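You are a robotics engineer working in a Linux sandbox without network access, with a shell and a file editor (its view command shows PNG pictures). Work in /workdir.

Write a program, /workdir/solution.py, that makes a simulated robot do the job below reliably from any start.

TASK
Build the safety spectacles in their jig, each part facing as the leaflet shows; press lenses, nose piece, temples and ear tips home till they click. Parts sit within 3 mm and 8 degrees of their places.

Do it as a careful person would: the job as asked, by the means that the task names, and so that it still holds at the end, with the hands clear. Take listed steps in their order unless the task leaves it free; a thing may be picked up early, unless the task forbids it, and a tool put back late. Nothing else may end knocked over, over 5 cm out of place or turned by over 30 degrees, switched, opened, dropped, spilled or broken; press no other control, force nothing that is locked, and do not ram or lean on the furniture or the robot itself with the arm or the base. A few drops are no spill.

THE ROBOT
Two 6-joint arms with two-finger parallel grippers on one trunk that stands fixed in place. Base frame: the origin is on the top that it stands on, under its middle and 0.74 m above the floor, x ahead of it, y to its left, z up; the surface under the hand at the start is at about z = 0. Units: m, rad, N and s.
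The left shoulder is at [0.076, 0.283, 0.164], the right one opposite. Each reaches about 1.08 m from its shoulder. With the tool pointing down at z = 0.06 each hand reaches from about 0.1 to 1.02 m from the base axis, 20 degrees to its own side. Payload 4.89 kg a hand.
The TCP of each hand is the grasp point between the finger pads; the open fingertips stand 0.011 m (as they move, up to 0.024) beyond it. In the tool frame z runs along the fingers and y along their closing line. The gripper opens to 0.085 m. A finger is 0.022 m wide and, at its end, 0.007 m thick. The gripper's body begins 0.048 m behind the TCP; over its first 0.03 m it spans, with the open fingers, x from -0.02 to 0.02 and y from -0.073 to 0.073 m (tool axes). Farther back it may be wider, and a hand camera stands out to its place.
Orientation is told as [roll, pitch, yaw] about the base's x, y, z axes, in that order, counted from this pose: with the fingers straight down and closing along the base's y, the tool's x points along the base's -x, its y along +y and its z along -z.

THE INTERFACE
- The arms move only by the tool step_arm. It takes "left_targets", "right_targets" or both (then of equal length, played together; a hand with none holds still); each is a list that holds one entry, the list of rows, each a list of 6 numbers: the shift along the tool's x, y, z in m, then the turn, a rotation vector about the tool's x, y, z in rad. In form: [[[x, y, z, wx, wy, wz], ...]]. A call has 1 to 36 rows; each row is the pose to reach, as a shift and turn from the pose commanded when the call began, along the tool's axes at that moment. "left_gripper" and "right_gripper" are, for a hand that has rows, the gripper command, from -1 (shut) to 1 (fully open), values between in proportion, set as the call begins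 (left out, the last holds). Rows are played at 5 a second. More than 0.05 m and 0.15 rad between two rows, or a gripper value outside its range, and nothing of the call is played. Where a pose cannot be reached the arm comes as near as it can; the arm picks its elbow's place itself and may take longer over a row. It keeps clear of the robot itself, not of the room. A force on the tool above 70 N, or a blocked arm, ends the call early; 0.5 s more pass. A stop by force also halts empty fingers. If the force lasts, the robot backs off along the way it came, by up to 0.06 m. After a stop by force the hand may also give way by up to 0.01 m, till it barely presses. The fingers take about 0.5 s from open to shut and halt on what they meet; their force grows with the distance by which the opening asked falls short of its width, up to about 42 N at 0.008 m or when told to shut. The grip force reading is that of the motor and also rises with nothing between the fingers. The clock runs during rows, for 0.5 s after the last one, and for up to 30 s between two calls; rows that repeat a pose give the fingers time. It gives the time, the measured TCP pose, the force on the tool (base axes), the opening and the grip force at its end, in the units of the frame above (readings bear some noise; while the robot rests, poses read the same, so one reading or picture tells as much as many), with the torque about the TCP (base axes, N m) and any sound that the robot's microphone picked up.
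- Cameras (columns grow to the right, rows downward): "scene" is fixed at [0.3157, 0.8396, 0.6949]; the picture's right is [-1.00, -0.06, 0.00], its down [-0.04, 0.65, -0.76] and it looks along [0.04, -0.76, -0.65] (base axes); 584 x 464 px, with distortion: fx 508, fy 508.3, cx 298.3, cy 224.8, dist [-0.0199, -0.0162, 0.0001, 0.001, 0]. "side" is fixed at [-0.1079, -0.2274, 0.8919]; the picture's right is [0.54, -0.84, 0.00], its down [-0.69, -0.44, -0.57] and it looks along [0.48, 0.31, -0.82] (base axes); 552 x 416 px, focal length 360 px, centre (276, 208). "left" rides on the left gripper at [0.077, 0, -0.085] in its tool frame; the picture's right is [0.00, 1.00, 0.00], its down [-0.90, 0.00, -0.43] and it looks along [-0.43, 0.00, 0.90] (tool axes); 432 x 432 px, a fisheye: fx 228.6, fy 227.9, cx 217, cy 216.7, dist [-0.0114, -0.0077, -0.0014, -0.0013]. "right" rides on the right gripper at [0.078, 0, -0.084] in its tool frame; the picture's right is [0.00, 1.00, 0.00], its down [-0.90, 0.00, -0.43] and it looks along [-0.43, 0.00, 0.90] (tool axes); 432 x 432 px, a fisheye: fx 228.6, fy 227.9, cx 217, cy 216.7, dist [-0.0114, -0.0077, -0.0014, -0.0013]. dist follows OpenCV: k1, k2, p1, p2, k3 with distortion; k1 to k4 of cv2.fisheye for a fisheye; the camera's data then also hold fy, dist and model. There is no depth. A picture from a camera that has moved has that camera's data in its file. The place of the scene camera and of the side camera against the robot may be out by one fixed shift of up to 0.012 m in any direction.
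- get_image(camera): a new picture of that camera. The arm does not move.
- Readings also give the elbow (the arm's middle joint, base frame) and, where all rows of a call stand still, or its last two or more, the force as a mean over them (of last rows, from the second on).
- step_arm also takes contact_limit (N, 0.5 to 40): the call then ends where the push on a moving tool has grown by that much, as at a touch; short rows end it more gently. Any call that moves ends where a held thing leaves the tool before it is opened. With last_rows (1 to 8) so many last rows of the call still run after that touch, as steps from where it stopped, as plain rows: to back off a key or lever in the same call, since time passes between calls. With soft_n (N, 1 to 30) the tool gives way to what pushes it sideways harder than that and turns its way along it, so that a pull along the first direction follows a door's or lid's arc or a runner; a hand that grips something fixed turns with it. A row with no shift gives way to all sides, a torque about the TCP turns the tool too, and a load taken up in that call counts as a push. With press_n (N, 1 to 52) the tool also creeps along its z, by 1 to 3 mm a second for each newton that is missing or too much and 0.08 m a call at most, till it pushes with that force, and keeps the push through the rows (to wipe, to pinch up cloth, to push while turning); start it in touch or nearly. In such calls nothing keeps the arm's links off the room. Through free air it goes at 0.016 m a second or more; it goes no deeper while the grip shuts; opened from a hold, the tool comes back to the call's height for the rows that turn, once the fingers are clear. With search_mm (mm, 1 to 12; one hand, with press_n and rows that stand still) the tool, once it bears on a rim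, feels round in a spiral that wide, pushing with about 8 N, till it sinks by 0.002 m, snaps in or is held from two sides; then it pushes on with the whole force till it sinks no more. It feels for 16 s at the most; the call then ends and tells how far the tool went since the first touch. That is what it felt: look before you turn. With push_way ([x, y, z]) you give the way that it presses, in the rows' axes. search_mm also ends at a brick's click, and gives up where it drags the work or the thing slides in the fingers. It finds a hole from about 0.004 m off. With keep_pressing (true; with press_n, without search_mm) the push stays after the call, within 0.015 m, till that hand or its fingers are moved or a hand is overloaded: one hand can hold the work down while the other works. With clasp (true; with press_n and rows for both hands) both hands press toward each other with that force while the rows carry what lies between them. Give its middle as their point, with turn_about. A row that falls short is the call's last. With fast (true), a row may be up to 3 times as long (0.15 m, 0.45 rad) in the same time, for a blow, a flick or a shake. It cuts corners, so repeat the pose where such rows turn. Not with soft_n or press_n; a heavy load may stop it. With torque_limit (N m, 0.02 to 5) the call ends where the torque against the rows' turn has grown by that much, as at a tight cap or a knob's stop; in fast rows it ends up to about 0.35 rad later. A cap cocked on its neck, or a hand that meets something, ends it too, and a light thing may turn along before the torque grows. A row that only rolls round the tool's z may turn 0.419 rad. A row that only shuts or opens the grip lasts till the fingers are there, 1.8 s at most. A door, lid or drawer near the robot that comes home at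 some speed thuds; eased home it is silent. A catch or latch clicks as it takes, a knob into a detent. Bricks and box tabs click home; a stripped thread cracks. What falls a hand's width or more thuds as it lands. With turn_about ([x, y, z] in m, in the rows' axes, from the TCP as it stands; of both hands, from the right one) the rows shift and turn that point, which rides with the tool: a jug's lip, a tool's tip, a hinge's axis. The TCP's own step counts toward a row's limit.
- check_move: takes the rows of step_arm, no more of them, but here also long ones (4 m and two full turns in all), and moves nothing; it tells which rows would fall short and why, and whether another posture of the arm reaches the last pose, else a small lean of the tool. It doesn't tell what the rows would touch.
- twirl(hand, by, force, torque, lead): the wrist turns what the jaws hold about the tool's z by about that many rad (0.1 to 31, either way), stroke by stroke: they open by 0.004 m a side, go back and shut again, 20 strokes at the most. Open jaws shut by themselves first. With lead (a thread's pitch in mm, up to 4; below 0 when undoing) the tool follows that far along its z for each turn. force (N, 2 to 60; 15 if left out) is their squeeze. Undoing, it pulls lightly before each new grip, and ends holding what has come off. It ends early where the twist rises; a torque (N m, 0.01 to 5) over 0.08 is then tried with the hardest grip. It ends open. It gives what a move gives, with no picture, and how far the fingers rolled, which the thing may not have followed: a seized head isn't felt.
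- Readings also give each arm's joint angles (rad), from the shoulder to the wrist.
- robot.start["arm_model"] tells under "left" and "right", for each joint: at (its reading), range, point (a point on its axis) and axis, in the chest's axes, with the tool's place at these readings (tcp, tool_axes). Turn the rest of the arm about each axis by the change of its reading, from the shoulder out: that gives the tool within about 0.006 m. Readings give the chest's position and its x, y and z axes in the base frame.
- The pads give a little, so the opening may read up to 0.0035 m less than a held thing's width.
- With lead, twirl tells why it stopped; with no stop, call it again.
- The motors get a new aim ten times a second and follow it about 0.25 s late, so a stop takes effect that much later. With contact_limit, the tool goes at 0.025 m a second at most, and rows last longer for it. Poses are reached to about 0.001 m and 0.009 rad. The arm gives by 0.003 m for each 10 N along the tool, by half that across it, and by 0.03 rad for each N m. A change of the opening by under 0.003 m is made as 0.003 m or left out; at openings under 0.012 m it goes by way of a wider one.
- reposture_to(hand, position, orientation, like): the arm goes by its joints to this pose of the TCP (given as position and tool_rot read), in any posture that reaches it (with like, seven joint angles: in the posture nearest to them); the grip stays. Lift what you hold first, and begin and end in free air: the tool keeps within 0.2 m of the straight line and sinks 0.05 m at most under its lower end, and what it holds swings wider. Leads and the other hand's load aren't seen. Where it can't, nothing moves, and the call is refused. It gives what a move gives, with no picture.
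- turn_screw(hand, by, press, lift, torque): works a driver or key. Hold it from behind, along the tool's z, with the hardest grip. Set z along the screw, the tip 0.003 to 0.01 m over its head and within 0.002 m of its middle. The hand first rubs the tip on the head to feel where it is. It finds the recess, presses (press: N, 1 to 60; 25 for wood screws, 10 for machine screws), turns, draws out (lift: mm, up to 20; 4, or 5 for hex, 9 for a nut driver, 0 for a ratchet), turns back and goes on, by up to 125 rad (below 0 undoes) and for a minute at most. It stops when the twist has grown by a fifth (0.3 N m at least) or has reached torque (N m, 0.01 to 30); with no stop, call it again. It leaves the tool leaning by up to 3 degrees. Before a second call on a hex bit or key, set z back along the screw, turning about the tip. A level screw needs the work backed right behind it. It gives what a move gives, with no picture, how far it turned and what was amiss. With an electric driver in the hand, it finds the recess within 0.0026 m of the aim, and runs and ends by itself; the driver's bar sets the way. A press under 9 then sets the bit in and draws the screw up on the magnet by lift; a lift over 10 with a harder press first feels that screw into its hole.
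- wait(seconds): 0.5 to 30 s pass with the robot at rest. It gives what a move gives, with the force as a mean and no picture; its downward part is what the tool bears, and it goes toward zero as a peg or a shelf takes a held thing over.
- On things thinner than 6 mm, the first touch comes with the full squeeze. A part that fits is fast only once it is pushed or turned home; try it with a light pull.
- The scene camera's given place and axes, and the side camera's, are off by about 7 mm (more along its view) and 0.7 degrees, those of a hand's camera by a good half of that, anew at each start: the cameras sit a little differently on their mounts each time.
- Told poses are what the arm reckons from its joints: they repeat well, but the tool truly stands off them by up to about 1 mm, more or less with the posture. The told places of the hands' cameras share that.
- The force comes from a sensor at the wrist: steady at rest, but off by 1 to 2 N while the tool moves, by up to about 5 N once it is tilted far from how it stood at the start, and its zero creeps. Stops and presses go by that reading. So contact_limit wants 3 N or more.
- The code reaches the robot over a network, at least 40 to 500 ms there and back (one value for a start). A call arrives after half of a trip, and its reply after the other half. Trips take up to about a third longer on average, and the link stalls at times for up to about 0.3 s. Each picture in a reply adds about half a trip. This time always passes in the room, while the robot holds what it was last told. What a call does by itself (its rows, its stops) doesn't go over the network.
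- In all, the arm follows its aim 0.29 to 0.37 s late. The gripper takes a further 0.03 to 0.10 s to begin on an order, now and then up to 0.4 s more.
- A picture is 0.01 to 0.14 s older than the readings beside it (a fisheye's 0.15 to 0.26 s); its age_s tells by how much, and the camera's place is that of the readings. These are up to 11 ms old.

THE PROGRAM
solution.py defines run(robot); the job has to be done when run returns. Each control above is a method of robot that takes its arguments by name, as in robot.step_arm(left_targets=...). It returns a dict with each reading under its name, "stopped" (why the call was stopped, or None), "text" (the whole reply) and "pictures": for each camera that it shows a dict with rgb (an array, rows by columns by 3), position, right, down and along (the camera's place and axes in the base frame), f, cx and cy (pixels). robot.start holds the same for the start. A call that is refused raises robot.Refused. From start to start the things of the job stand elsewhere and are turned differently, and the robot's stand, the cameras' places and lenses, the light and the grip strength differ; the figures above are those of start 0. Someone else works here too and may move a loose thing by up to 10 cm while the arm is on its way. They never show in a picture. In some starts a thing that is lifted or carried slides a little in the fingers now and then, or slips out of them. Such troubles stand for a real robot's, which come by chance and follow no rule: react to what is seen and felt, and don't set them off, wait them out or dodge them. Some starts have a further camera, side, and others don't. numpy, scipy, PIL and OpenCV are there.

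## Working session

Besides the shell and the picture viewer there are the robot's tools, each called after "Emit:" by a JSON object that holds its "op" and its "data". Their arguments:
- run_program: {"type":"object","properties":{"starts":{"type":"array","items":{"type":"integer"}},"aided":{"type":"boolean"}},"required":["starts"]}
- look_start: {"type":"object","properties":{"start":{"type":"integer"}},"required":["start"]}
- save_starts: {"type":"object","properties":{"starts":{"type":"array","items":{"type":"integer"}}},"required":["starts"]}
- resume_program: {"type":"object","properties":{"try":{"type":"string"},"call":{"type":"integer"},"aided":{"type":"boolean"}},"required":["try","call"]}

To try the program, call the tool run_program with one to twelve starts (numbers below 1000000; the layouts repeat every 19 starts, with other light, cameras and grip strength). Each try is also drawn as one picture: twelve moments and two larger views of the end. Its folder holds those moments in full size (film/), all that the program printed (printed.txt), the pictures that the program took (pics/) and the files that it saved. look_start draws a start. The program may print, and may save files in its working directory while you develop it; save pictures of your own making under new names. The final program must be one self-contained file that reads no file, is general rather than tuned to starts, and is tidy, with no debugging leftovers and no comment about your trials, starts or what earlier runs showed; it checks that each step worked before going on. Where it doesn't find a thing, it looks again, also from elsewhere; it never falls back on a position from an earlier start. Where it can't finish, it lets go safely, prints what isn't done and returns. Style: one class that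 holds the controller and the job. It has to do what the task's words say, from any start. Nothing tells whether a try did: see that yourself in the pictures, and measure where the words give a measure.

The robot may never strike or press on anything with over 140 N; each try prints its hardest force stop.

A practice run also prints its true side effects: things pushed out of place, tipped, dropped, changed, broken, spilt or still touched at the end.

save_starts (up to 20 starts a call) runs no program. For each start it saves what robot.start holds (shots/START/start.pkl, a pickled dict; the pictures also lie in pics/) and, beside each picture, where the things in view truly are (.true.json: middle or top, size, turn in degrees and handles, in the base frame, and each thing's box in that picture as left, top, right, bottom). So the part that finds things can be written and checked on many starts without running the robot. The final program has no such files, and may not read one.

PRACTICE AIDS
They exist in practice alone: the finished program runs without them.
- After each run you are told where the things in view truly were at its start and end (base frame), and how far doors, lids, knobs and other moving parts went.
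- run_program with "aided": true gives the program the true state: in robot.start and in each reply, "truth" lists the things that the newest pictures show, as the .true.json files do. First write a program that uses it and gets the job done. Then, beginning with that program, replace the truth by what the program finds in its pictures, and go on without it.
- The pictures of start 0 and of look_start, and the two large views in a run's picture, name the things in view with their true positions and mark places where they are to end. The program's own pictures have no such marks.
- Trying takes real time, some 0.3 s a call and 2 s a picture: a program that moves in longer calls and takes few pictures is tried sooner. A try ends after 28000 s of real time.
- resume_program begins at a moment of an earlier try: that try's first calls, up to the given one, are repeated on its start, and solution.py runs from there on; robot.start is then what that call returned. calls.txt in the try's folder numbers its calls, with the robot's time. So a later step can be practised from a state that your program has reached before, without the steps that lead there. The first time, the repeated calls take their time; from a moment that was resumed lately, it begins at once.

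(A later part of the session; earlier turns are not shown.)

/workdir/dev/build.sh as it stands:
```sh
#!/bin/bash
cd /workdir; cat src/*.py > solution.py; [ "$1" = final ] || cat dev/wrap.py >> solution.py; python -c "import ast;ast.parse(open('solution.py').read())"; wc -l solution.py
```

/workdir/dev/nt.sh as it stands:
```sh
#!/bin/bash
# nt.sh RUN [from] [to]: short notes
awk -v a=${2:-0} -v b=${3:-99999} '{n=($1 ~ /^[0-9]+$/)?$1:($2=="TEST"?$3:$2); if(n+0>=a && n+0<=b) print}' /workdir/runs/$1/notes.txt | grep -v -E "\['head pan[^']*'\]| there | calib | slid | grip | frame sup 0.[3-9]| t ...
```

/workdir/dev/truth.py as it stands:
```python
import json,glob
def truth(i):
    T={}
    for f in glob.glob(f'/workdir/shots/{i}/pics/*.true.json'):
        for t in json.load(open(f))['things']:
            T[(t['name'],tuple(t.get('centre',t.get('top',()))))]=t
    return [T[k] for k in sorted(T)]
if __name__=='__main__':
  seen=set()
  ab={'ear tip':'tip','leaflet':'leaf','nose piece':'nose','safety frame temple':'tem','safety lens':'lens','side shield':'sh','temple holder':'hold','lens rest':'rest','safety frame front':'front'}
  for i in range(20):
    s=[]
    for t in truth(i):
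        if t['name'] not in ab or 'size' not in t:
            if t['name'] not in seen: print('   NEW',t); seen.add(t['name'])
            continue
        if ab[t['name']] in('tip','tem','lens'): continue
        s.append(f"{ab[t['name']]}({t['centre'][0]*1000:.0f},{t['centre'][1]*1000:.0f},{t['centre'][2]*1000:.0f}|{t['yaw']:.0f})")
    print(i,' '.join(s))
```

Emit:
{"op": "resume_program", "data": {"try": "032_start122", "call": 479, "aided": true}}

```text
start 122: the program ran to its end; ended at 1549 s after 354 calls; force stops 0; side effects: none; picture: runs/034_start122/film.png
truly, at the start (base frame, m): side shield middle [0.314, -0.061, 0.017], turned 134.0 degrees; side shield middle [0.193, 0.095, 0.022], turned 51.0 degrees; nose piece middle [0.14, -0.02, 0.006], turned 20.0 degrees; safety lens middle [0.335, 0.314, 0.025], turned -82.0 degrees; safety frame temple middle [0.125, -0.148, 0.066], turned -90.0 degrees; ear tip middle [0.118, -0.268, 0.034], turned -90.0 degrees; safety lens middle [0.347, 0.225, 0.025], turned -82.0 degrees; safety frame temple middle [0.197, -0.148, 0.066], turned -90.0 degrees; ear tip middle [0.19, -0.268, 0.034], turned -90.0 degrees; leaflet middle [0.524, 0.09, 0.133], turned -90.0 degrees; sealed poly bag box middle [0.63, -0.47, 0.035], turned -93.0 degrees; lens rest middle [0.311, 0.265, 0.011], turned -82.0 degrees; safety frame front middle [0.25, 0.05, 0.03], turned -90.0 degrees
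truly, at the end (base frame, m): side shield middle [0.247, -0.018, 0.051], turned -86.0 degrees; side shield middle [0.247, 0.116, 0.051], turned -90.0 degrees; nose piece middle [0.25, 0.05, 0.035], turned -90.0 degrees; safety lens middle [0.25, 0.082, 0.031], turned -90.0 degrees; safety frame temple middle [0.258, 0.116, 0.088], turned -90.0 degrees; ear tip middle [0.255, 0.115, 0.157], turned -85.0 degrees; safety lens middle [0.25, 0.016, 0.031], turned -90.0 degrees; safety frame temple middle [0.259, -0.017, 0.088], turned -89.0 degrees; ear tip middle [0.255, -0.017, 0.157], turned -94.0 degrees; safety frame bench lamp switch middle [0.687, 0.703, 0.341], turned to 20.0 degrees (shut 0.0, open 20.0); sealed screw box middle [0.62, 0.574, 0.105], turned -86.0 degrees; sealed poly bag box middle [0.63, -0.47, 0.035], turned -93.0 degrees
truly, parts that move: safety frame bench lamp switch turns from 0 (shut) to 20 (open) degrees: 20 at the start, 20 to 20 on the way, 20 at the end
the spectacles are built
END built 9 calls 833 sim 1548 real 784 cpu 39 moved501 moved501 moved501 moved501 moved501 moved501
```

```bash
cd /workdir; grep -v MOVED runs/034_start122/notes.txt | cut -c1-200
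```

```text
  494 frame sup 0.70 n 1358 moved [-0.0, 3.9, 3.0, 32.5, -5.0, 3.4]  
  494 seated high 5.3 
  500 grip width 12.3 height 0.6 
  504 peck u 0.0 v 0.0 height -0.3 
  519 frame sup 0.79 n 1214 moved [-0.5, -0.6, 0.5, -4.7, -1.4, 0.3]  
  519 seated high 0.9 
RESULT True [([0.25, 0.05, 0.03], -90.0, 0)]
  529 grip width 9.3 height -0.4 
DISPLACED (1, 0.005, 0) [([0.25, 0.042, 0.033], -90.0, 2)]
  549 frame sup 0.56 n 1461 moved [1.5, -9.3, 2.9, -38.7, -0.5, -5.0]  
  549 seated high 5.7 
  555 grip width 12.3 height 0.2 
  559 peck u 0.0 v 0.0 height 4.1 
  561 peck u 1.4 v 0.0 height 0.5 
  576 frame sup 0.77 n 1208 moved [0.6, -0.7, 0.2, -1.4, 2.8, -1.8]  
  576 seated high 0.3 
RESULT True [([0.25, 0.05, 0.03], -90.0, 0)]
  584 grip width 9.3 height 0.3 
DISPLACED (1, 0, 0.005) [([0.254, 0.049, 0.033], -90.0, 7)]
  603 frame sup 0.58 n 1346 moved [5.4, -1.4, 3.3, -23.3, -108.5, 5.7]  
  603 seated high 6.8 
  609 grip width 13.5 height 0.1 
  613 peck u 0.0 v 0.0 height 3.6 
  615 peck u 1.4 v 0.0 height 3.9 
  617 peck u -1.4 v 0.0 height 3.9 
  619 peck u 0.0 v 1.2 height 3.0 
  621 peck u 0.0 v -1.2 height 4.7 
  623 peck u 0.0 v 0.0 height 0.2 
  637 frame sup 0.76 n 1219 moved [0.8, -0.5, 0.2, -1.9, 1.8, 3.8]  
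  637 seated high 0.3 
RESULT True [([0.25, 0.05, 0.03], -90.0, 0)]
  648 grip width 9.3 height 0.3 
DISPLACED (-1, 0, -0.005) [([0.246, 0.05, 0.032], -89.0, 6)]
  670 frame sup 0.68 n 1464 moved [-4.5, 0.2, 2.6, 0.0, 113.8, 22.6]  
  670 seated high 5.0 
  676 grip width 12.3 height 0.6 
  680 peck u 0.0 v 0.0 height 0.2 
  694 frame sup 0.81 n 1177 moved [-0.1, 0.1, 0.1, 0.1, 1.5, -0.7]  
  694 seated high 0.1 
RESULT True [([0.25, 0.05, 0.03], -90.0, 0)]
  702 grip width 9.3 height -0.3 
DISPLACED (-1, -0.004, 0.004) [([0.254, 0.054, 0.033], -90.0, 7)]
  723 frame sup 0.54 n 1446 moved [4.4, 4.0, 3.2, 22.1, -113.3, 5.2]  
  723 seated high 6.7 
  729 grip width 14.1 height -0.2 
  733 peck u 0.0 v 0.0 height 3.0 
  735 peck u 1.4 v 0.0 height 3.9 
  737 peck u -1.4 v 0.0 height 4.7 
  739 peck u 0.0 v 1.2 height -0.0 
  754 frame sup 0.82 n 1215 moved [-0.6, -0.1, 0.2, 0.7, 0.5, 2.0]  
  754 seated high 0.2 
RESULT True [([0.25, 0.05, 0.03], -90.0, 0)]
  764 grip width 9.3 height 0.2 
DISPLACED (1, -0.005, 0) [([0.251, 0.057, 0.033], -91.0, 2)]
  784 frame sup 0.62 n 1454 moved [1.5, 5.8, 2.7, 36.8, 0.8, -15.6]  
  784 seated high 5.3 
  790 grip width 12.9 height -0.4 
  794 peck u 0.0 v 0.0 height 4.0 
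  796 peck u 1.4 v 0.0 height 4.2 
  798 peck u -1.4 v 0.0 height 4.4 
  800 peck u 0.0 v 1.2 height 3.6 
  802 peck u 0.0 v -1.2 height 4.4 
  804 peck u 0.0 v 0.0 height 3.8 
  806 peck u 2.8 v 0.0 height 4.4 
  808 peck u -2.8 v 0.0 height 4.2 
  810 peck u 1.4 v 1.2 height 3.4 
  812 peck u -1.4 v -1.2 height 4.6 
  814 peck u 1.4 v -1.2 height 1.0 
  828 frame sup 0.79 n 1204 moved [0.7, -1.2, 0.5, -0.1, 0.6, 0.9]  
  828 seated high 0.5 
RESULT True [([0.25, 0.049, 0.03], -90.0, 0)]
```

```bash
cd /workdir; dev/build.sh; cd dev; export OMP_NUM_THREADS=1; (timeout 500 python hx.py 0 1 2 3 2>&1 | tail -8 | cut -c1-200) & (timeout 500 python hx.py 11 14 17 5 2>&1 | tail -8 | cut -c1-200); wait; df -h /workdir | tail -1
```

```text
2085 solution.py
0 OK  9 rows 2121 calls 347 pics 74 cpu 32 lens:l0/0 lens:l0/0 nose:l15/0 temp:l0/0 temp:l0/0 side:l0/0^ side:r0/0^ ear :l0/0 ear :r0/0
1 OK  9 rows 2204 calls 354 pics 74 cpu 32 lens:l0/0 lens:l0/0 nose:r15/0 temp:r0/0 temp:r0/0 side:l0/0^ side:l0/0^ ear :r0/0 ear :r0/0
2 OK  9 rows 2158 calls 350 pics 74 cpu 29 lens:l0/0 lens:l0/0 nose:l15/0 temp:r0/0 temp:r0/0 side:l0/0^ side:l0/0^ ear :r0/0 ear :r0/0
3 OK  9 rows 2096 calls 347 pics 74 cpu 31 lens:l0/0 lens:l0/0 nose:l15/0 temp:r0/0 temp:r0/0 side:l0/0^ side:l15/15^ ear :r0/0 ear :r0/0
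11 OK  9 rows 2039 calls 344 pics 74 cpu 34 lens:l0/0 lens:l0/0 nose:l0/15 temp:r0/0 temp:r0/0 side:r0/0^ side:l15/15^ ear :r0/0 ear :l15/15
14 OK  9 rows 2183 calls 352 pics 74 cpu 34 lens:l0/0 lens:l0/0 nose:l15/0 temp:r0/0 temp:r0/0 side:l0/0^ side:r0/0^ ear :l0/0 ear :l15/15
17 OK  9 rows 2194 calls 356 pics 74 cpu 33 lens:l0/0 lens:r0/0 nose:r15/0 temp:r0/0 temp:r0/0 side:l0/0^ side:r0/0^ ear :l0/0 ear :l0/0
5 OK  9 rows 2697 calls 424 pics 82 cpu 54 lens:l0/0 lens:r0/0 nose:l15/0 temp:r0/0 temp:r0/0 side:l0/0(VIA) side:r30/59(VIA) side:l0/0^ side:l15/15^ ear :r0/0 ear :l0/0
/dev/vda        252G  4.3G   77G   6% /
```

Emit:
{"op": "run_program", "data": {"starts": [133,134,135,136,137,138,144,147,150,151,142,145], "aided": true}}

```text
start 133: the program ran to its end; ended at 838 s after 462 calls; force stops 1, the hardest at 70 N; side effects: none; picture: runs/035_start133/film.png
truly, at the start (base frame, m): side shield middle [0.184, -0.105, 0.017], turned 89.0 degrees; side shield middle [0.18, 0.041, 0.017], turned -112.0 degrees; nose piece middle [0.222, 0.096, 0.006], turned 90.0 degrees; safety lens middle [0.348, 0.402, 0.025], turned -109.0 degrees; safety frame temple middle [0.315, -0.035, 0.066], turned -111.0 degrees; ear tip middle [0.267, -0.145, 0.034], turned -111.0 degrees; safety lens middle [0.319, 0.317, 0.025], turned -109.0 degrees; safety frame temple middle [0.383, -0.061, 0.066], turned -111.0 degrees; ear tip middle [0.335, -0.171, 0.034], turned -111.0 degrees; sealed poly bag box middle [0.68, -0.37, 0.035], turned -93.0 degrees; leaflet middle [0.555, 0.065, 0.133], turned -92.0 degrees; sealed screw box middle [0.67, 0.674, 0.105], turned -86.0 degrees; lens rest middle [0.306, 0.369, 0.011], turned -109.0 degrees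; temple holder middle [0.325, -0.103, 0.015], turned -111.0 degrees
truly, at the end (base frame, m): side shield middle [0.297, 0.084, 0.051], turned -91.0 degrees; side shield middle [0.298, 0.217, 0.051], turned -90.0 degrees; nose piece middle [0.301, 0.15, 0.035], turned -91.0 degrees; safety lens middle [0.3, 0.117, 0.031], turned -90.0 degrees; safety frame temple middle [0.309, 0.084, 0.088], turned -91.0 degrees; ear tip middle [0.306, 0.217, 0.157], turned -90.0 degrees; safety lens middle [0.3, 0.183, 0.031], turned -91.0 degrees; safety frame temple middle [0.309, 0.217, 0.088], turned -90.0 degrees; ear tip middle [0.305, 0.084, 0.157], turned -91.0 degrees; sealed poly bag box middle [0.68, -0.37, 0.035], turned -93.0 degrees; lens rest middle [0.306, 0.369, 0.011], turned -109.0 degrees
the spectacles are built
END built 9 calls 462 sim 838 real 1296 cpu 130 moved309 moved360

start 134: the program ran to its end; ended at 957 s after 470 calls; force stops 0; side effects: none; picture: runs/035_start134/film.png
truly, at the start (base frame, m): side shield middle [0.187, -0.292, 0.017], turned 57.0 degrees; side shield middle [0.398, -0.237, 0.029], turned 99.0 degrees; nose piece middle [0.196, 0.229, 0.006], turned 166.0 degrees; safety lens middle [0.425, 0.196, 0.025], turned -98.0 degrees; safety frame temple middle [0.368, -0.196, 0.066], turned -88.0 degrees; ear tip middle [0.367, -0.316, 0.034], turned -88.0 degrees; safety lens middle [0.412, 0.107, 0.025], turned -98.0 degrees; safety frame temple middle [0.44, -0.193, 0.066], turned -88.0 degrees; ear tip middle [0.439, -0.313, 0.034], turned -88.0 degrees; leaflet middle [0.633, -0.019, 0.133], turned -89.0 degrees; temple holder middle [0.404, -0.255, 0.015], turned -88.0 degrees; lens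 rest middle [0.389, 0.156, 0.011], turned -98.0 degrees; sealed screw box middle [0.67, 0.474, 0.105], turned -86.0 degrees; safety frame front middle [0.3, -0.05, 0.03], turned -90.0 degrees
truly, at the end (base frame, m): side shield middle [0.297, 0.017, 0.051], turned -90.0 degrees; side shield middle [0.298, -0.116, 0.051], turned -90.0 degrees; nose piece middle [0.301, -0.05, 0.035], turned -89.0 degrees; safety lens middle [0.3, -0.017, 0.031], turned -90.0 degrees; safety frame temple middle [0.31, -0.116, 0.088], turned -89.0 degrees; ear tip middle [0.306, -0.116, 0.157], turned -89.0 degrees; safety lens middle [0.3, -0.083, 0.031], turned -90.0 degrees; safety frame temple middle [0.308, 0.017, 0.088], turned -90.0 degrees; ear tip middle [0.305, 0.017, 0.157], turned -90.0 degrees; sealed screw box middle [0.67, 0.474, 0.105], turned -86.0 degrees; sealed screw box middle [0.67, 0.48, 0.035], turned -93.0 degrees; temple holder middle [0.403, -0.254, 0.015], turned -88.0 degrees
truly, parts that move: safety frame bench lamp switch turns from 0 (shut) to 20 (open) degrees: 20 at the start, 20 to 20 on the way, 20 at the end
the spectacles are built
END built 9 calls 470 sim 956 real 1450 cpu 127 moved321 moved369

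start 135: the program ran to its end; ended at 826 s after 474 calls; force stops 0; side effects: none; picture: runs/035_start135/film.png
truly, at the start (base frame, m): side shield middle [0.146, -0.092, 0.017], turned 86.0 degrees; side shield middle [0.173, -0.237, 0.017], turned 172.0 degrees; nose piece middle [0.409, 0.082, 0.006], turned -84.0 degrees; safety lens middle [0.341, 0.319, 0.025], turned -94.0 degrees; safety frame temple middle [0.243, -0.132, 0.066], turned -87.0 degrees; ear tip middle [0.242, -0.253, 0.034], turned -87.0 degrees; safety lens middle [0.335, 0.23, 0.025], turned -94.0 degrees; safety frame temple middle [0.315, -0.129, 0.066], turned -87.0 degrees; ear tip middle [0.314, -0.249, 0.034], turned -87.0 degrees; leaflet middle [0.563, 0.019, 0.133], turned -87.0 degrees; sealed poly bag box middle [0.63, -0.47, 0.035], turned -93.0 degrees; lens rest middle [0.308, 0.276, 0.011], turned -94.0 degrees
truly, at the end (base frame, m): side shield middle [0.247, 0.115, 0.051], turned -88.0 degrees; side shield middle [0.247, -0.017, 0.051], turned -90.0 degrees; nose piece middle [0.25, 0.049, 0.035], turned -90.0 degrees; safety lens middle [0.25, 0.082, 0.031], turned -90.0 degrees; safety frame temple middle [0.258, -0.017, 0.088], turned -90.0 degrees; ear tip middle [0.255, -0.017, 0.157], turned -90.0 degrees; safety lens middle [0.25, 0.016, 0.031], turned -90.0 degrees; safety frame temple middle [0.259, 0.116, 0.088], turned -90.0 degrees; ear tip middle [0.255, 0.116, 0.157], turned -90.0 degrees; sealed screw box middle [0.62, 0.574, 0.105], turned -86.0 degrees; sealed poly bag box middle [0.63, -0.47, 0.035], turned -93.0 degrees
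truly, parts that move: safety frame bench lamp switch turns from 0 (shut) to 20 (open) degrees: 20 at the start, 20 to 20 on the way, 20 at the end
the spectacles are built
END built 9 calls 474 sim 825 real 1331 cpu 128 slid227 moved322 moved369

start 136: the program ran to its end; ended at 916 s after 473 calls; force stops 0; side effects: none; picture: runs/035_start136/film.png
truly, at the start (base frame, m): side shield middle [0.228, -0.349, 0.017], turned -124.0 degrees; side shield middle [0.396, -0.042, 0.017], turned -8.0 degrees; nose piece middle [0.196, 0.031, 0.006], turned 82.0 degrees; safety lens middle [0.224, 0.247, 0.025], turned -74.0 degrees; safety frame temple middle [0.346, -0.159, 0.066], turned -88.0 degrees; ear tip middle [0.344, -0.28, 0.034], turned -88.0 degrees; safety lens middle [0.249, 0.16, 0.025], turned -74.0 degrees; safety frame temple middle [0.418, -0.157, 0.066], turned -88.0 degrees; ear tip middle [0.416, -0.277, 0.034], turned -88.0 degrees; leaflet middle [0.619, 0.064, 0.133], turned -93.0 degrees; temple holder middle [0.382, -0.218, 0.015], turned -88.0 degrees; sealed poly bag box middle [0.68, -0.52, 0.035], turned -93.0 degrees; safety frame front middle [0.3, 0.0, 0.03], turned -90.0 degrees
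truly, at the end (base frame, m): side shield middle [0.298, -0.066, 0.051], turned -90.0 degrees; side shield middle [0.297, 0.066, 0.051], turned -88.0 degrees; nose piece middle [0.301, 0.0, 0.035], turned -90.0 degrees; safety lens middle [0.3, 0.033, 0.031], turned -89.0 degrees; safety frame temple middle [0.31, -0.066, 0.088], turned -89.0 degrees; ear tip middle [0.306, -0.067, 0.157], turned -89.0 degrees; safety lens middle [0.3, -0.033, 0.031], turned -90.0 degrees; safety frame temple middle [0.308, 0.067, 0.088], turned -89.0 degrees; ear tip middle [0.305, 0.066, 0.157], turned -89.0 degrees; sealed screw box middle [0.67, 0.524, 0.105], turned -86.0 degrees; steel test ball middle [0.366, 0.384, 0.012], turned -118.0 degrees; odds tin middle [0.366, 0.384, 0.009], turned -118.0 degrees
truly, parts that move: safety frame bench lamp switch turns from 0 (shut) to 20 (open) degrees: 20 at the start, 20 to 20 on the way, 20 at the end
the spectacles are built
END built 9 calls 473 sim 915 real 1392 cpu 136 moved321 moved369

start 137: the program ran to its end; ended at 926 s after 515 calls; force stops 0; side effects: none; picture: runs/035_start137/film.png
truly, at the start (base frame, m): side shield middle [0.174, 0.228, 0.005], turned 139.0 degrees; side shield middle [0.266, -0.137, 0.017], turned 1.0 degrees; nose piece middle [0.42, 0.379, 0.006], turned 163.0 degrees; safety lens middle [0.259, 0.379, 0.025], turned -94.0 degrees; safety frame temple middle [0.131, -0.114, 0.066], turned -67.0 degrees; ear tip middle [0.173, -0.227, 0.034], turned -67.0 degrees; safety lens middle [0.252, 0.289, 0.025], turned -94.0 degrees; safety frame temple middle [0.197, -0.086, 0.066], turned -67.0 degrees; ear tip middle [0.239, -0.199, 0.034], turned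 -67.0 degrees; leaflet middle [0.532, 0.065, 0.133], turned -96.0 degrees; sealed screw box middle [0.57, 0.624, 0.105], turned -86.0 degrees; sealed screw box middle [0.57, 0.63, 0.035], turned -93.0 degrees; steel test ball middle [0.194, 0.492, 0.012], turned -75.0 degrees; odds tin middle [0.194, 0.492, 0.009], turned -75.0 degrees
truly, at the end (base frame, m): side shield middle [0.198, 0.167, 0.051], turned -90.0 degrees; side shield middle [0.197, 0.034, 0.051], turned -90.0 degrees; nose piece middle [0.2, 0.1, 0.035], turned -90.0 degrees; safety lens middle [0.2, 0.133, 0.031], turned -90.0 degrees; safety frame temple middle [0.209, 0.167, 0.088], turned -90.0 degrees; ear tip middle [0.205, 0.034, 0.157], turned -90.0 degrees; safety lens middle [0.199, 0.067, 0.031], turned -90.0 degrees; safety frame temple middle [0.208, 0.034, 0.088], turned -90.0 degrees; ear tip middle [0.205, 0.167, 0.157], turned -91.0 degrees; safety frame bench lamp switch middle [0.637, 0.753, 0.341], turned to 20.0 degrees (shut 0.0, open 20.0); sealed poly bag box middle [0.58, -0.42, 0.035], turned -93.0 degrees; sealed screw box middle [0.57, 0.624, 0.105], turned -86.0 degrees
truly, parts that move: safety frame bench lamp switch turns from 0 (shut) to 20 (open) degrees: 20 at the start, 20 to 20 on the way, 20 at the end
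the spectacles are built
END built 9 calls 515 sim 926 real 1473 cpu 158 slid323 moved363 moved413

start 138: the program ran to its end; ended at 1135 s after 507 calls; force stops 0; side effects: none; picture: runs/035_start138/film.png
truly, at the start (base frame, m): side shield middle [0.103, 0.067, 0.017], turned -160.0 degrees; side shield middle [0.272, 0.107, 0.005], turned 146.0 degrees; nose piece middle [0.316, 0.162, 0.006], turned -111.0 degrees; safety lens middle [0.235, 0.313, 0.025], turned -106.0 degrees; safety frame temple middle [0.142, -0.194, 0.066], turned -59.0 degrees; ear tip middle [0.197, -0.301, 0.034], turned -59.0 degrees; safety lens middle [0.21, 0.226, 0.025], turned -106.0 degrees; safety frame temple middle [0.204, -0.158, 0.066], turned -59.0 degrees; ear tip middle [0.259, -0.264, 0.034], turned -59.0 degrees; leaflet middle [0.501, -0.025, 0.133], turned -93.0 degrees; sealed poly bag box middle [0.58, -0.47, 0.035], turned -93.0 degrees; sealed screw box middle [0.57, 0.574, 0.105], turned -86.0 degrees; temple holder middle [0.2, -0.229, 0.015], turned -59.0 degrees; lens rest middle [0.193, 0.278, 0.011], turned -106.0 degrees
truly, at the end (base frame, m): side shield middle [0.198, -0.017, 0.051], turned -90.0 degrees; side shield middle [0.198, 0.116, 0.051], turned -88.0 degrees; nose piece middle [0.201, 0.05, 0.035], turned -90.0 degrees; safety lens middle [0.2, 0.017, 0.031], turned -90.0 degrees; safety frame temple middle [0.209, 0.116, 0.088], turned -90.0 degrees; ear tip middle [0.205, -0.017, 0.157], turned -90.0 degrees; safety lens middle [0.2, 0.083, 0.031], turned -90.0 degrees; safety frame temple middle [0.209, -0.017, 0.088], turned -90.0 degrees; ear tip middle [0.206, 0.116, 0.157], turned -91.0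 degrees; sealed screw box middle [0.57, 0.574, 0.105], turned -86.0 degrees; sealed poly bag box middle [0.58, -0.47, 0.035], turned -93.0 degrees; sealed screw box middle [0.57, 0.58, 0.035], turned -93.0 degrees
truly, parts that move: safety frame bench lamp switch turns from 0 (shut) to 20 (open) degrees: 20 at the start, 20 to 20 on the way, 20 at the end
the spectacles are built
END built 9 calls 507 sim 1135 real 1603 cpu 154 slid271 slid348 moved352 moved352 moved353 moved353

start 144: the program ran to its end; ended at 887 s after 476 calls; force stops 1, the hardest at 70 N; side effects: none; picture: runs/035_start144/film.png
truly, at the start (base frame, m): side shield middle [0.377, -0.208, 0.017], turned -96.0 degrees; side shield middle [0.163, -0.32, 0.017], turned -31.0 degrees; nose piece middle [0.145, 0.018, 0.006], turned -8.0 degrees; safety lens middle [0.239, 0.265, 0.025], turned -106.0 degrees; safety frame temple middle [0.237, -0.17, 0.066], turned -90.0 degrees; ear tip middle [0.231, -0.29, 0.034], turned -90.0 degrees; safety lens middle [0.215, 0.179, 0.025], turned -106.0 degrees; safety frame temple middle [0.309, -0.17, 0.066], turned -90.0 degrees; ear tip middle [0.303, -0.29, 0.034], turned -90.0 degrees; leaflet middle [0.53, 0.114, 0.133], turned -108.0 degrees; sealed poly bag box middle [0.63, -0.52, 0.035], turned -93.0 degrees; safety frame front middle [0.25, 0.0, 0.03], turned -90.0 degrees
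truly, at the end (base frame, m): side shield middle [0.248, 0.066, 0.051], turned -90.0 degrees; side shield middle [0.248, -0.067, 0.051], turned -88.0 degrees; nose piece middle [0.251, 0.0, 0.035], turned -89.0 degrees; safety lens middle [0.25, 0.033, 0.031], turned -90.0 degrees; safety frame temple middle [0.259, -0.066, 0.088], turned -90.0 degrees; ear tip middle [0.255, -0.067, 0.157], turned -89.0 degrees; safety lens middle [0.25, -0.033, 0.031], turned -90.0 degrees; safety frame temple middle [0.259, 0.067, 0.088], turned -90.0 degrees; ear tip middle [0.255, 0.066, 0.157], turned -90.0 degrees; sealed screw box middle [0.62, 0.524, 0.105], turned -86.0 degrees; sealed screw box middle [0.62, 0.53, 0.035], turned -93.0 degrees; sealed poly bag box middle [0.63, -0.52, 0.035], turned -93.0 degrees; leaflet middle [0.53, 0.114, 0.133], turned -108.0 degrees
truly, parts that move: safety frame bench lamp switch turns from 0 (shut) to 20 (open) degrees: 20 at the start, 20 to 20 on the way, 20 at the end
the spectacles are built
END built 9 calls 476 sim 886 real 1403 cpu 145 moved319 slid364 moved371

start 147: the program ran to its end; ended at 871 s after 464 calls; force stops 2, the hardest at 70 N; side effects: none; picture: runs/035_start147/film.png
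truly, at the start (base frame, m): side shield middle [0.391, -0.069, 0.017], turned 180.0 degrees; side shield middle [0.384, 0.009, 0.017], turned 75.0 degrees; nose piece middle [0.386, 0.077, 0.006], turned -142.0 degrees; safety lens middle [0.27, 0.272, 0.025], turned -70.0 degrees; safety frame temple middle [0.224, -0.172, 0.066], turned -106.0 degrees; ear tip middle [0.184, -0.286, 0.034], turned -106.0 degrees; safety lens middle [0.301, 0.188, 0.025], turned -70.0 degrees; safety frame temple middle [0.293, -0.193, 0.066], turned -106.0 degrees; ear tip middle [0.254, -0.306, 0.034], turned -106.0 degrees; leaflet middle [0.6, -0.013, 0.133], turned -90.0 degrees; sealed poly bag box middle [0.68, -0.52, 0.035], turned -93.0 degrees; safety frame front middle [0.3, 0.0, 0.03], turned -90.0 degrees; sealed screw box middle [0.67, 0.524, 0.105], turned -86.0 degrees; lens rest middle [0.257, 0.22, 0.011], turned -70.0 degrees; temple holder middle [0.239, -0.239, 0.015], turned -106.0 degrees; sealed screw box middle [0.67, 0.53, 0.035], turned -93.0 degrees
truly, at the end (base frame, m): side shield middle [0.297, -0.067, 0.051], turned -90.0 degrees; side shield middle [0.298, 0.066, 0.051], turned -90.0 degrees; nose piece middle [0.301, 0.0, 0.035], turned -91.0 degrees; safety lens middle [0.3, -0.033, 0.031], turned -90.0 degrees; safety frame temple middle [0.31, 0.066, 0.088], turned -91.0 degrees; ear tip middle [0.306, 0.066, 0.157], turned -91.0 degrees; safety lens middle [0.3, 0.033, 0.031], turned -91.0 degrees; safety frame temple middle [0.308, -0.067, 0.088], turned -90.0 degrees; ear tip middle [0.305, -0.067, 0.157], turned -90.0 degrees; sealed screw box middle [0.67, 0.524, 0.105], turned -86.0 degrees; steel test ball middle [0.283,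 0.412, 0.012], turned -54.0 degrees
truly, parts that move: safety frame bench lamp switch turns from 0 (shut) to 20 (open) degrees: 20 at the start, 20 to 20 on the way, 20 at the end
the spectacles are built
END built 9 calls 464 sim 870 real 1366 cpu 127 moved310 moved359

start 150: the program ran to its end; ended at 850 s after 473 calls; force stops 0; side effects: none; picture: runs/035_start150/film.png
truly, at the start (base frame, m): side shield middle [0.361, -0.193, 0.017], turned 144.0 degrees; side shield middle [0.317, 0.109, 0.017], turned -166.0 degrees; nose piece middle [0.376, -0.034, 0.006], turned 39.0 degrees; safety lens middle [0.182, 0.275, 0.025], turned -65.0 degrees; safety frame temple middle [0.227, -0.193, 0.066], turned -104.0 degrees; ear tip middle [0.191, -0.308, 0.034], turned -104.0 degrees; safety lens middle [0.22, 0.194, 0.025], turned -65.0 degrees; safety frame temple middle [0.297, -0.211, 0.066], turned -104.0 degrees; ear tip middle [0.261, -0.326, 0.034], turned -104.0 degrees; leaflet middle [0.567, 0.016, 0.133], turned -77.0 degrees; sealed poly bag box middle [0.63, -0.52, 0.035], turned -93.0 degrees; safety frame front middle [0.25, 0.0, 0.03], turned -90.0 degrees
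truly, at the end (base frame, m): side shield middle [0.248, -0.066, 0.051], turned -90.0 degrees; side shield middle [0.247, 0.066, 0.051], turned -90.0 degrees; nose piece middle [0.251, 0.0, 0.035], turned -90.0 degrees; safety lens middle [0.25, -0.033, 0.031], turned -90.0 degrees; safety frame temple middle [0.259, -0.067, 0.088], turned -90.0 degrees; ear tip middle [0.255, 0.066, 0.157], turned -90.0 degrees; safety lens middle [0.25, 0.033, 0.031], turned -90.0 degrees; safety frame temple middle [0.259, 0.066, 0.088], turned -90.0 degrees; ear tip middle [0.255, -0.067, 0.157], turned -90.0 degrees; sealed screw box middle [0.62, 0.524, 0.105], turned -86.0 degrees; sealed screw box middle [0.62, 0.53, 0.035], turned -93.0 degrees; sealed poly bag box middle [0.63, -0.52, 0.035], turned -93.0 degrees
truly, parts that move: safety frame bench lamp switch turns from 0 (shut) to 20 (open) degrees: 20 at the start, 20 to 20 on the way, 20 at the end
the spectacles are built
END built 9 calls 473 sim 849 real 1350 cpu 124 moved315 moved363

start 151: the program ran to its end; ended at 1014 s after 524 calls; force stops 0; side effects: none; picture: runs/035_start151/film.png
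truly, at the start (base frame, m): side shield middle [0.396, -0.222, 0.029], turned 4.0 degrees; side shield middle [0.225, -0.152, 0.017], turned -38.0 degrees; nose piece middle [0.401, -0.019, 0.006], turned 43.0 degrees; safety lens middle [0.243, 0.259, 0.025], turned -101.0 degrees; safety frame temple middle [0.307, -0.194, 0.066], turned -81.0 degrees; ear tip middle [0.319, -0.314, 0.034], turned -81.0 degrees; safety lens middle [0.226, 0.171, 0.025], turned -101.0 degrees; safety frame temple middle [0.378, -0.183, 0.066], turned -81.0 degrees; ear tip middle [0.39, -0.303, 0.034], turned -81.0 degrees; leaflet middle [0.597, 0.097, 0.133], turned -100.0 degrees; sealed poly bag box middle [0.68, -0.52, 0.035], turned -93.0 degrees; safety frame front middle [0.3, 0.0, 0.03], turned -90.0 degrees; steel test ball middle [0.399, 0.315, 0.012], turned -118.0 degrees; odds tin middle [0.399, 0.315, 0.009], turned -118.0 degrees
truly, at the end (base frame, m): side shield middle [0.298, -0.066, 0.051], turned -90.0 degrees; side shield middle [0.298, 0.067, 0.051], turned -90.0 degrees; nose piece middle [0.301, 0.0, 0.035], turned -90.0 degrees; safety lens middle [0.3, 0.033, 0.031], turned -90.0 degrees; safety frame temple middle [0.309, -0.066, 0.088], turned -90.0 degrees; ear tip middle [0.306, -0.066, 0.157], turned -90.0 degrees; safety lens middle [0.3, -0.033, 0.031], turned -90.0 degrees; safety frame temple middle [0.309, 0.067, 0.088], turned -90.0 degrees; ear tip middle [0.306, 0.067, 0.157], turned -90.0 degrees; sealed screw box middle [0.67, 0.524, 0.105], turned -86.0 degrees; steel test ball middle [0.399, 0.315, 0.012], turned -118.0 degrees; odds tin middle [0.399, 0.315, 0.009], turned -118.0 degrees
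truly, parts that move: safety frame bench lamp switch turns from 0 (shut) to 20 (open) degrees: 20 at the start, 20 to 20 on the way, 20 at the end
the side shield is not where it was seen
the spectacles are built
END built 9 calls 524 sim 1014 real 1440 cpu 132 moved318 moved425

start 142: the program ran to its end; ended at 1212 s after 653 calls; force stops 0; side effects: none; picture: runs/035_start142/film.png
truly, at the start (base frame, m): side shield middle [0.383, 0.103, 0.017], turned 71.0 degrees; side shield middle [0.216, -0.307, 0.029], turned 111.0 degrees; nose piece middle [0.375, -0.101, 0.006], turned 78.0 degrees; safety lens middle [0.334, 0.267, 0.025], turned -86.0 degrees; safety frame temple middle [0.182, -0.225, 0.066], turned -52.0 degrees; ear tip middle [0.251, -0.323, 0.034], turned -52.0 degrees; safety lens middle [0.34, 0.177, 0.025], turned -86.0 degrees; safety frame temple middle [0.238, -0.181, 0.066], turned -52.0 degrees; ear tip middle [0.308, -0.279, 0.034], turned -52.0 degrees; leaflet middle [0.596, 0.0, 0.133], turned -88.0 degrees; sealed poly bag box middle [0.68, -0.52, 0.035], turned -93.0 degrees; safety frame front middle [0.3, 0.0, 0.03], turned -90.0 degrees; lens rest middle [0.307, 0.22, 0.011], turned -86.0 degrees
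truly, at the end (base frame, m): side shield middle [0.297, 0.066, 0.051], turned -89.0 degrees; side shield middle [0.12, -0.346, 0.004], turned -101.0 degrees; nose piece middle [0.301, 0.0, 0.035], turned -89.0 degrees; safety lens middle [0.3, 0.033, 0.031], turned -89.0 degrees; safety frame temple middle [0.308, 0.067, 0.088], turned -89.0 degrees; ear tip middle [0.251, -0.322, 0.034], turned -51.0 degrees; safety lens middle [0.3, -0.033, 0.031], turned -89.0 degrees; safety frame temple middle [0.31, -0.066, 0.088], turned -89.0 degrees; ear tip middle [0.307, -0.277, 0.034], turned -51.0 degrees; sealed screw box middle [0.67, 0.524, 0.105], turned -86.0 degrees; steel test ball middle [0.32, 0.39, 0.012], turned -76.0 degrees; odds tin middle [0.32, 0.39, 0.009], turned -76.0 degrees
truly, parts that move: safety frame bench lamp switch turns from 0 (shut) to 20 (open) degrees: 20 at the start, 20 to 20 on the way, 20 at the end
the nose piece slipped out of the fingers
the temple slipped out of the fingers
the side shield slipped out of the fingers
the left hand cannot get there
no grip takes the side shield to its seat
not done: side shield, ear tip, ear tip, frame flat in its jig
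END built 6 calls 653 sim 1212 real 1819 cpu 490 slid174 slid242 slid355 slid484 moved491 slid530

start 145: the program ran to its end; ended at 1245 s after 687 calls; force stops 0; side effects: none; picture: runs/035_start145/film.png
truly, at the start (base frame, m): side shield middle [0.26, -0.092, 0.025], turned -89.0 degrees; side shield middle [0.348, -0.179, 0.017], turned 129.0 degrees; nose piece middle [0.085, 0.027, 0.006], turned -96.0 degrees; safety lens middle [0.242, 0.27, 0.025], turned -101.0 degrees; safety frame temple middle [0.226, -0.167, 0.066], turned -96.0 degrees; ear tip middle [0.207, -0.285, 0.034], turned -96.0 degrees; safety lens middle [0.224, 0.182, 0.025], turned -101.0 degrees; safety frame temple middle [0.298, -0.175, 0.066], turned -96.0 degrees; ear tip middle [0.279, -0.293, 0.034], turned -96.0 degrees; leaflet middle [0.518, -0.088, 0.133], turned -90.0 degrees; sealed poly bag box middle [0.63, -0.52, 0.035], turned -93.0 degrees; temple holder middle [0.253, -0.23, 0.015], turned -96.0 degrees; safety frame front middle [0.25, 0.0, 0.03], turned -90.0 degrees
truly, at the end (base frame, m): side shield middle [0.247, -0.067, 0.051], turned -91.0 degrees; side shield middle [0.248, 0.066, 0.051], turned -90.0 degrees; nose piece middle [0.251, 0.0, 0.035], turned -91.0 degrees; safety lens middle [0.25, 0.033, 0.031], turned -90.0 degrees; safety frame temple middle [0.258, -0.067, 0.088], turned -90.0 degrees; ear tip middle [0.256, 0.066, 0.157], turned -91.0 degrees; safety lens middle [0.25, -0.033, 0.031], turned -91.0 degrees; safety frame temple middle [0.26, 0.066, 0.088], turned -90.0 degrees; ear tip middle [0.255, -0.067, 0.157], turned -91.0 degrees; sealed screw box middle [0.62, 0.524, 0.105], turned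 -86.0 degrees; steel test ball middle [0.362, 0.385, 0.012], turned -85.0 degrees; odds tin middle [0.362, 0.385, 0.009], turned -85.0 degrees; sealed screw box middle [0.62, 0.53, 0.035], turned -93.0 degrees; sealed poly bag box middle [0.63, -0.52, 0.035], turned -93.0 degrees
truly, parts that move: safety frame bench lamp switch turns from 0 (shut) to 20 (open) degrees: 20 at the start, 20 to 20 on the way, 20 at the end
the side shield slipped out of the fingers
the spectacles are built
END built 9 calls 687 sim 1244 real 1781 cpu 171 moved379 moved379 moved382 moved405 moved405 moved405
```

```bash
cd /workdir; cat dev/nq.sh; grep -v -E "MOVED|peck|held|slid sup|there|frame sup" runs/035_start142/notes.txt | cut -c1-230; grep -h "seated" runs/035_*/notes.txt | awk '{print $4}' | tr '\n' ' '
```

```text
#!/bin/bash
# nq.sh RUN a b: terse notes
./nt.sh "$@" | grep -v -E " stock | still | shield sup| slide " | awk '/ peck /{p=p" "$8; next} /SLID/{s++; if(s>2) next} !/SLID/{s=0} {if(p)print "   pecks"p; p=""; print}' | sed 's/  */ /g' | cut -c1-${W:-120}
  31 calib sup 0.79 n 794 moved [-1.5, -2.9, 0.0, 0.0, 0.0, -6.9]  
  31 calib sup 0.70 n 812 moved [0.9, -6.7, 0.0, 0.0, 0.0, -1.8]  
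31 stock lens 0.83 [0.0, -0.4, -2.1] y0 t2 | lens 0.82 [-0.2, -0.3, -2.0] y180 t1 | ear  0.95 [-1.0, -0.2, -0.2] y0 t0 | ear  0.92 [-1.7, 0.2, -0.2] y0 t0 | nose 0.41 [0.9, -0.2, 4.4] y50 t83 | temp 0.77 [-1.7, -0.2, 0.4] y0 t0 | 
  44 calib sup 0.83 n 3387 moved [0.5, -0.3, 0.0, 0.0, 0.0, -1.5]  
  61 calib sup 0.79 n 3288 moved [0.6, 0.5, 0.0, 0.0, 0.0, 2.5]  
61 stock lens 0.79 [-0.2, 0.1, -0.9] y178 t1 | lens 0.74 [-0.2, -0.4, -1.5] y-2 t4 | ear  0.93 [-1.3, -0.2, -0.2] y1 t0 | ear  0.91 [-1.8, 0.3, -0.4] y1 t0 | nose 0.78 [-0.6, -0.5, -0.0] y-1 t2 | temp 0.75 [-1.6, 0.0, 0.5] y1 t0 |
 76 plan lens left lean 0/0 w 33.7 open 48 cost -0.5 score 0.84  err [-0.3, 0.2, -0.8] y0 t0 
  82 grip width 34.0 height 0.4 
  98 press push 32.9 sunk -1.5 snap
 118 plan lens left lean 0/0 w 33.7 open 48 cost -0.5 score 0.87  err [-0.3, 0.4, -0.9] y0 t0 
  125 grip width 34.0 height -0.2 
  141 press push 33.6 sunk -1.4 snap
 164 plan nose piece right lean 15/0 w 12.4 open 26 cost 0.2 score 0.95  err [-1.1, -0.2, 0.6] y0 t0 
  171 grip width 13.6 height 0.6 
   SLID 174 nose piece [14.9, -20.4, 54.7] y44 t-76 w 0.0
  174 trouble #### the nose piece slipped out of the fingers 
208 stock ear  0.93 [-1.2, -0.3, -0.3] y0 t0 | ear  0.91 [-2.0, 0.3, -0.4] y0 t0 | nose 0.74 [-1.0, -0.3, 1.9] y-10 t2 | temp 0.76 [-1.6, -0.0, 0.4] y1 t0 | temp 0.72 [-1.2, 1.0, 0.4] y0 t0 | side 0.73 [-1.3, 0.2, -0.6] y-2 t3 | s
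  218 seated high 2.3 
 232 plan nose piece right lean 31/59 w 26.7 open 41 cost 5.1 score 0.91 VIA TABLE err [-1.5, -0.0, 0.0] y-2 t0 
  239 grip width 28.4 height 0.3 
   SLID 242 nose piece [-1.8, -1.4, -0.5] y0 t0 w 28.4
 263 plan nose piece right lean 14/5 w 12.4 open 26 cost -1.0 score 0.90  err [-0.8, -0.3, 0.6] y0 t0 
  269 grip width 14.0 height 0.2 
  284 press push 25.8 sunk -1.4 snap
 305 plan temple right lean 0/0 w 3.9 open 18 cost -1.1 score 0.92  err [-1.6, -0.4, 0.0] y0 t0 
  312 grip width 4.0 height 0.4 
  320 press push 9.0 sunk -1.2 snap
  331 temple sup 0.86 n 286 moved [-0.0, 0.0, -0.0, -0.1, 0.3, -0.4] err [-1.0, 0.1, -0.1] y0 t0 
 346 plan temple right lean 0/0 w 3.9 open 18 cost -1.1 score 0.85  err [-1.3, 0.6, 0.5] y0 t0 
  353 grip width 4.0 height 0.6 
   SLID 355 temple [0.8, -0.5, 69.4] y0 t0 w 0.0
  355 trouble #### the temple slipped out of the fingers 
387 stock ear  0.92 [-1.4, 0.1, -0.4] y1 t0 | ear  0.87 [-1.2, -0.2, -0.5] y1 t0 | temp 0.75 [-0.9, 0.4, 0.4] y1 t0 | side 0.75 [-0.7, 0.1, -0.2] y0 t2 | side 0.54 [-1.2, 0.3, 2.0] y1 t2 clutter 22
  396 seated high 0.6 
 411 plan temple right lean 0/0 w 3.9 open 18 cost -1.1 score 0.89  err [-1.2, 0.0, 0.2] y0 t0 
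  418 grip width 4.0 height -0.1 
  426 press push 10.6 sunk -1.1 snap
  437 temple sup 0.85 n 286 moved [-0.1, 0.1, -0.1, -0.9, 0.3, 0.2] err [-1.4, -0.2, 0.4] y-1 t0 
 473 plan side shield right lean 0/0 w 9.1 open 23 cost 0.2 score 0.90  err [-1.1, 0.2, 0.0] y0 t0 
  479 grip width 9.2 height -0.3 
   SLID 484 side shield [-0.0, 2.4, 0.8] y0 t0 w 9.2
  490 slide height 37.6 
  503 shield sup 1.00 n 0 moved [-0.1, 0.2, 0.7, 4.4, 2.0, 16.3] err [-1.1, 0.4, 0.1] y0 t0 
 520 plan side shield right lean 15/15 w 9.1 open 23 cost 0.4 score 0.79  err [-1.4, 0.1, -0.1] y0 t0 
  526 grip width 9.2 height 0.0 
   SLID 530 side shield [-120.5, -57.8, 209.2] y-96 t-80 w 0.0
  530 trouble #### the side shield slipped out of the fingers 
563 stock ear  0.91 [-1.7, -0.3, -0.3] y0 t0 | ear  0.91 [-1.4, -0.4, -0.3] y0 t0 | side 0.84 [-1.1, 0.5, 0.1] y101 t1 clutter 12
  573 seated high 0.6 
  592 floor height -0.2 
  593 shove x -23.0 y -19.3 went 29.2 
   ! 595 ["left hand out of reach, approached as far as the arm can: row 3 (row 3: the arm would meet the robot's body; short by 0.01 m and 0.0 rad)"]
631 stock ear  0.93 [-1.4, -0.3, -0.4] y0 t0 | ear  0.92 [-1.6, -0.6, -0.5] y0 t0 | side 0.95 [-1.4, 1.1, -0.7] y47 t2 clutter 21
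  641 seated high 0.2 
  650 trouble #### no grip takes the side shield to its seat 
0.2 0.8 1.1 1.0 0.7 0.5 2.3 0.6 0.6 0.2 0.5 4.1 1.3 1.2 1.2 0.8 0.1 1.0 
```

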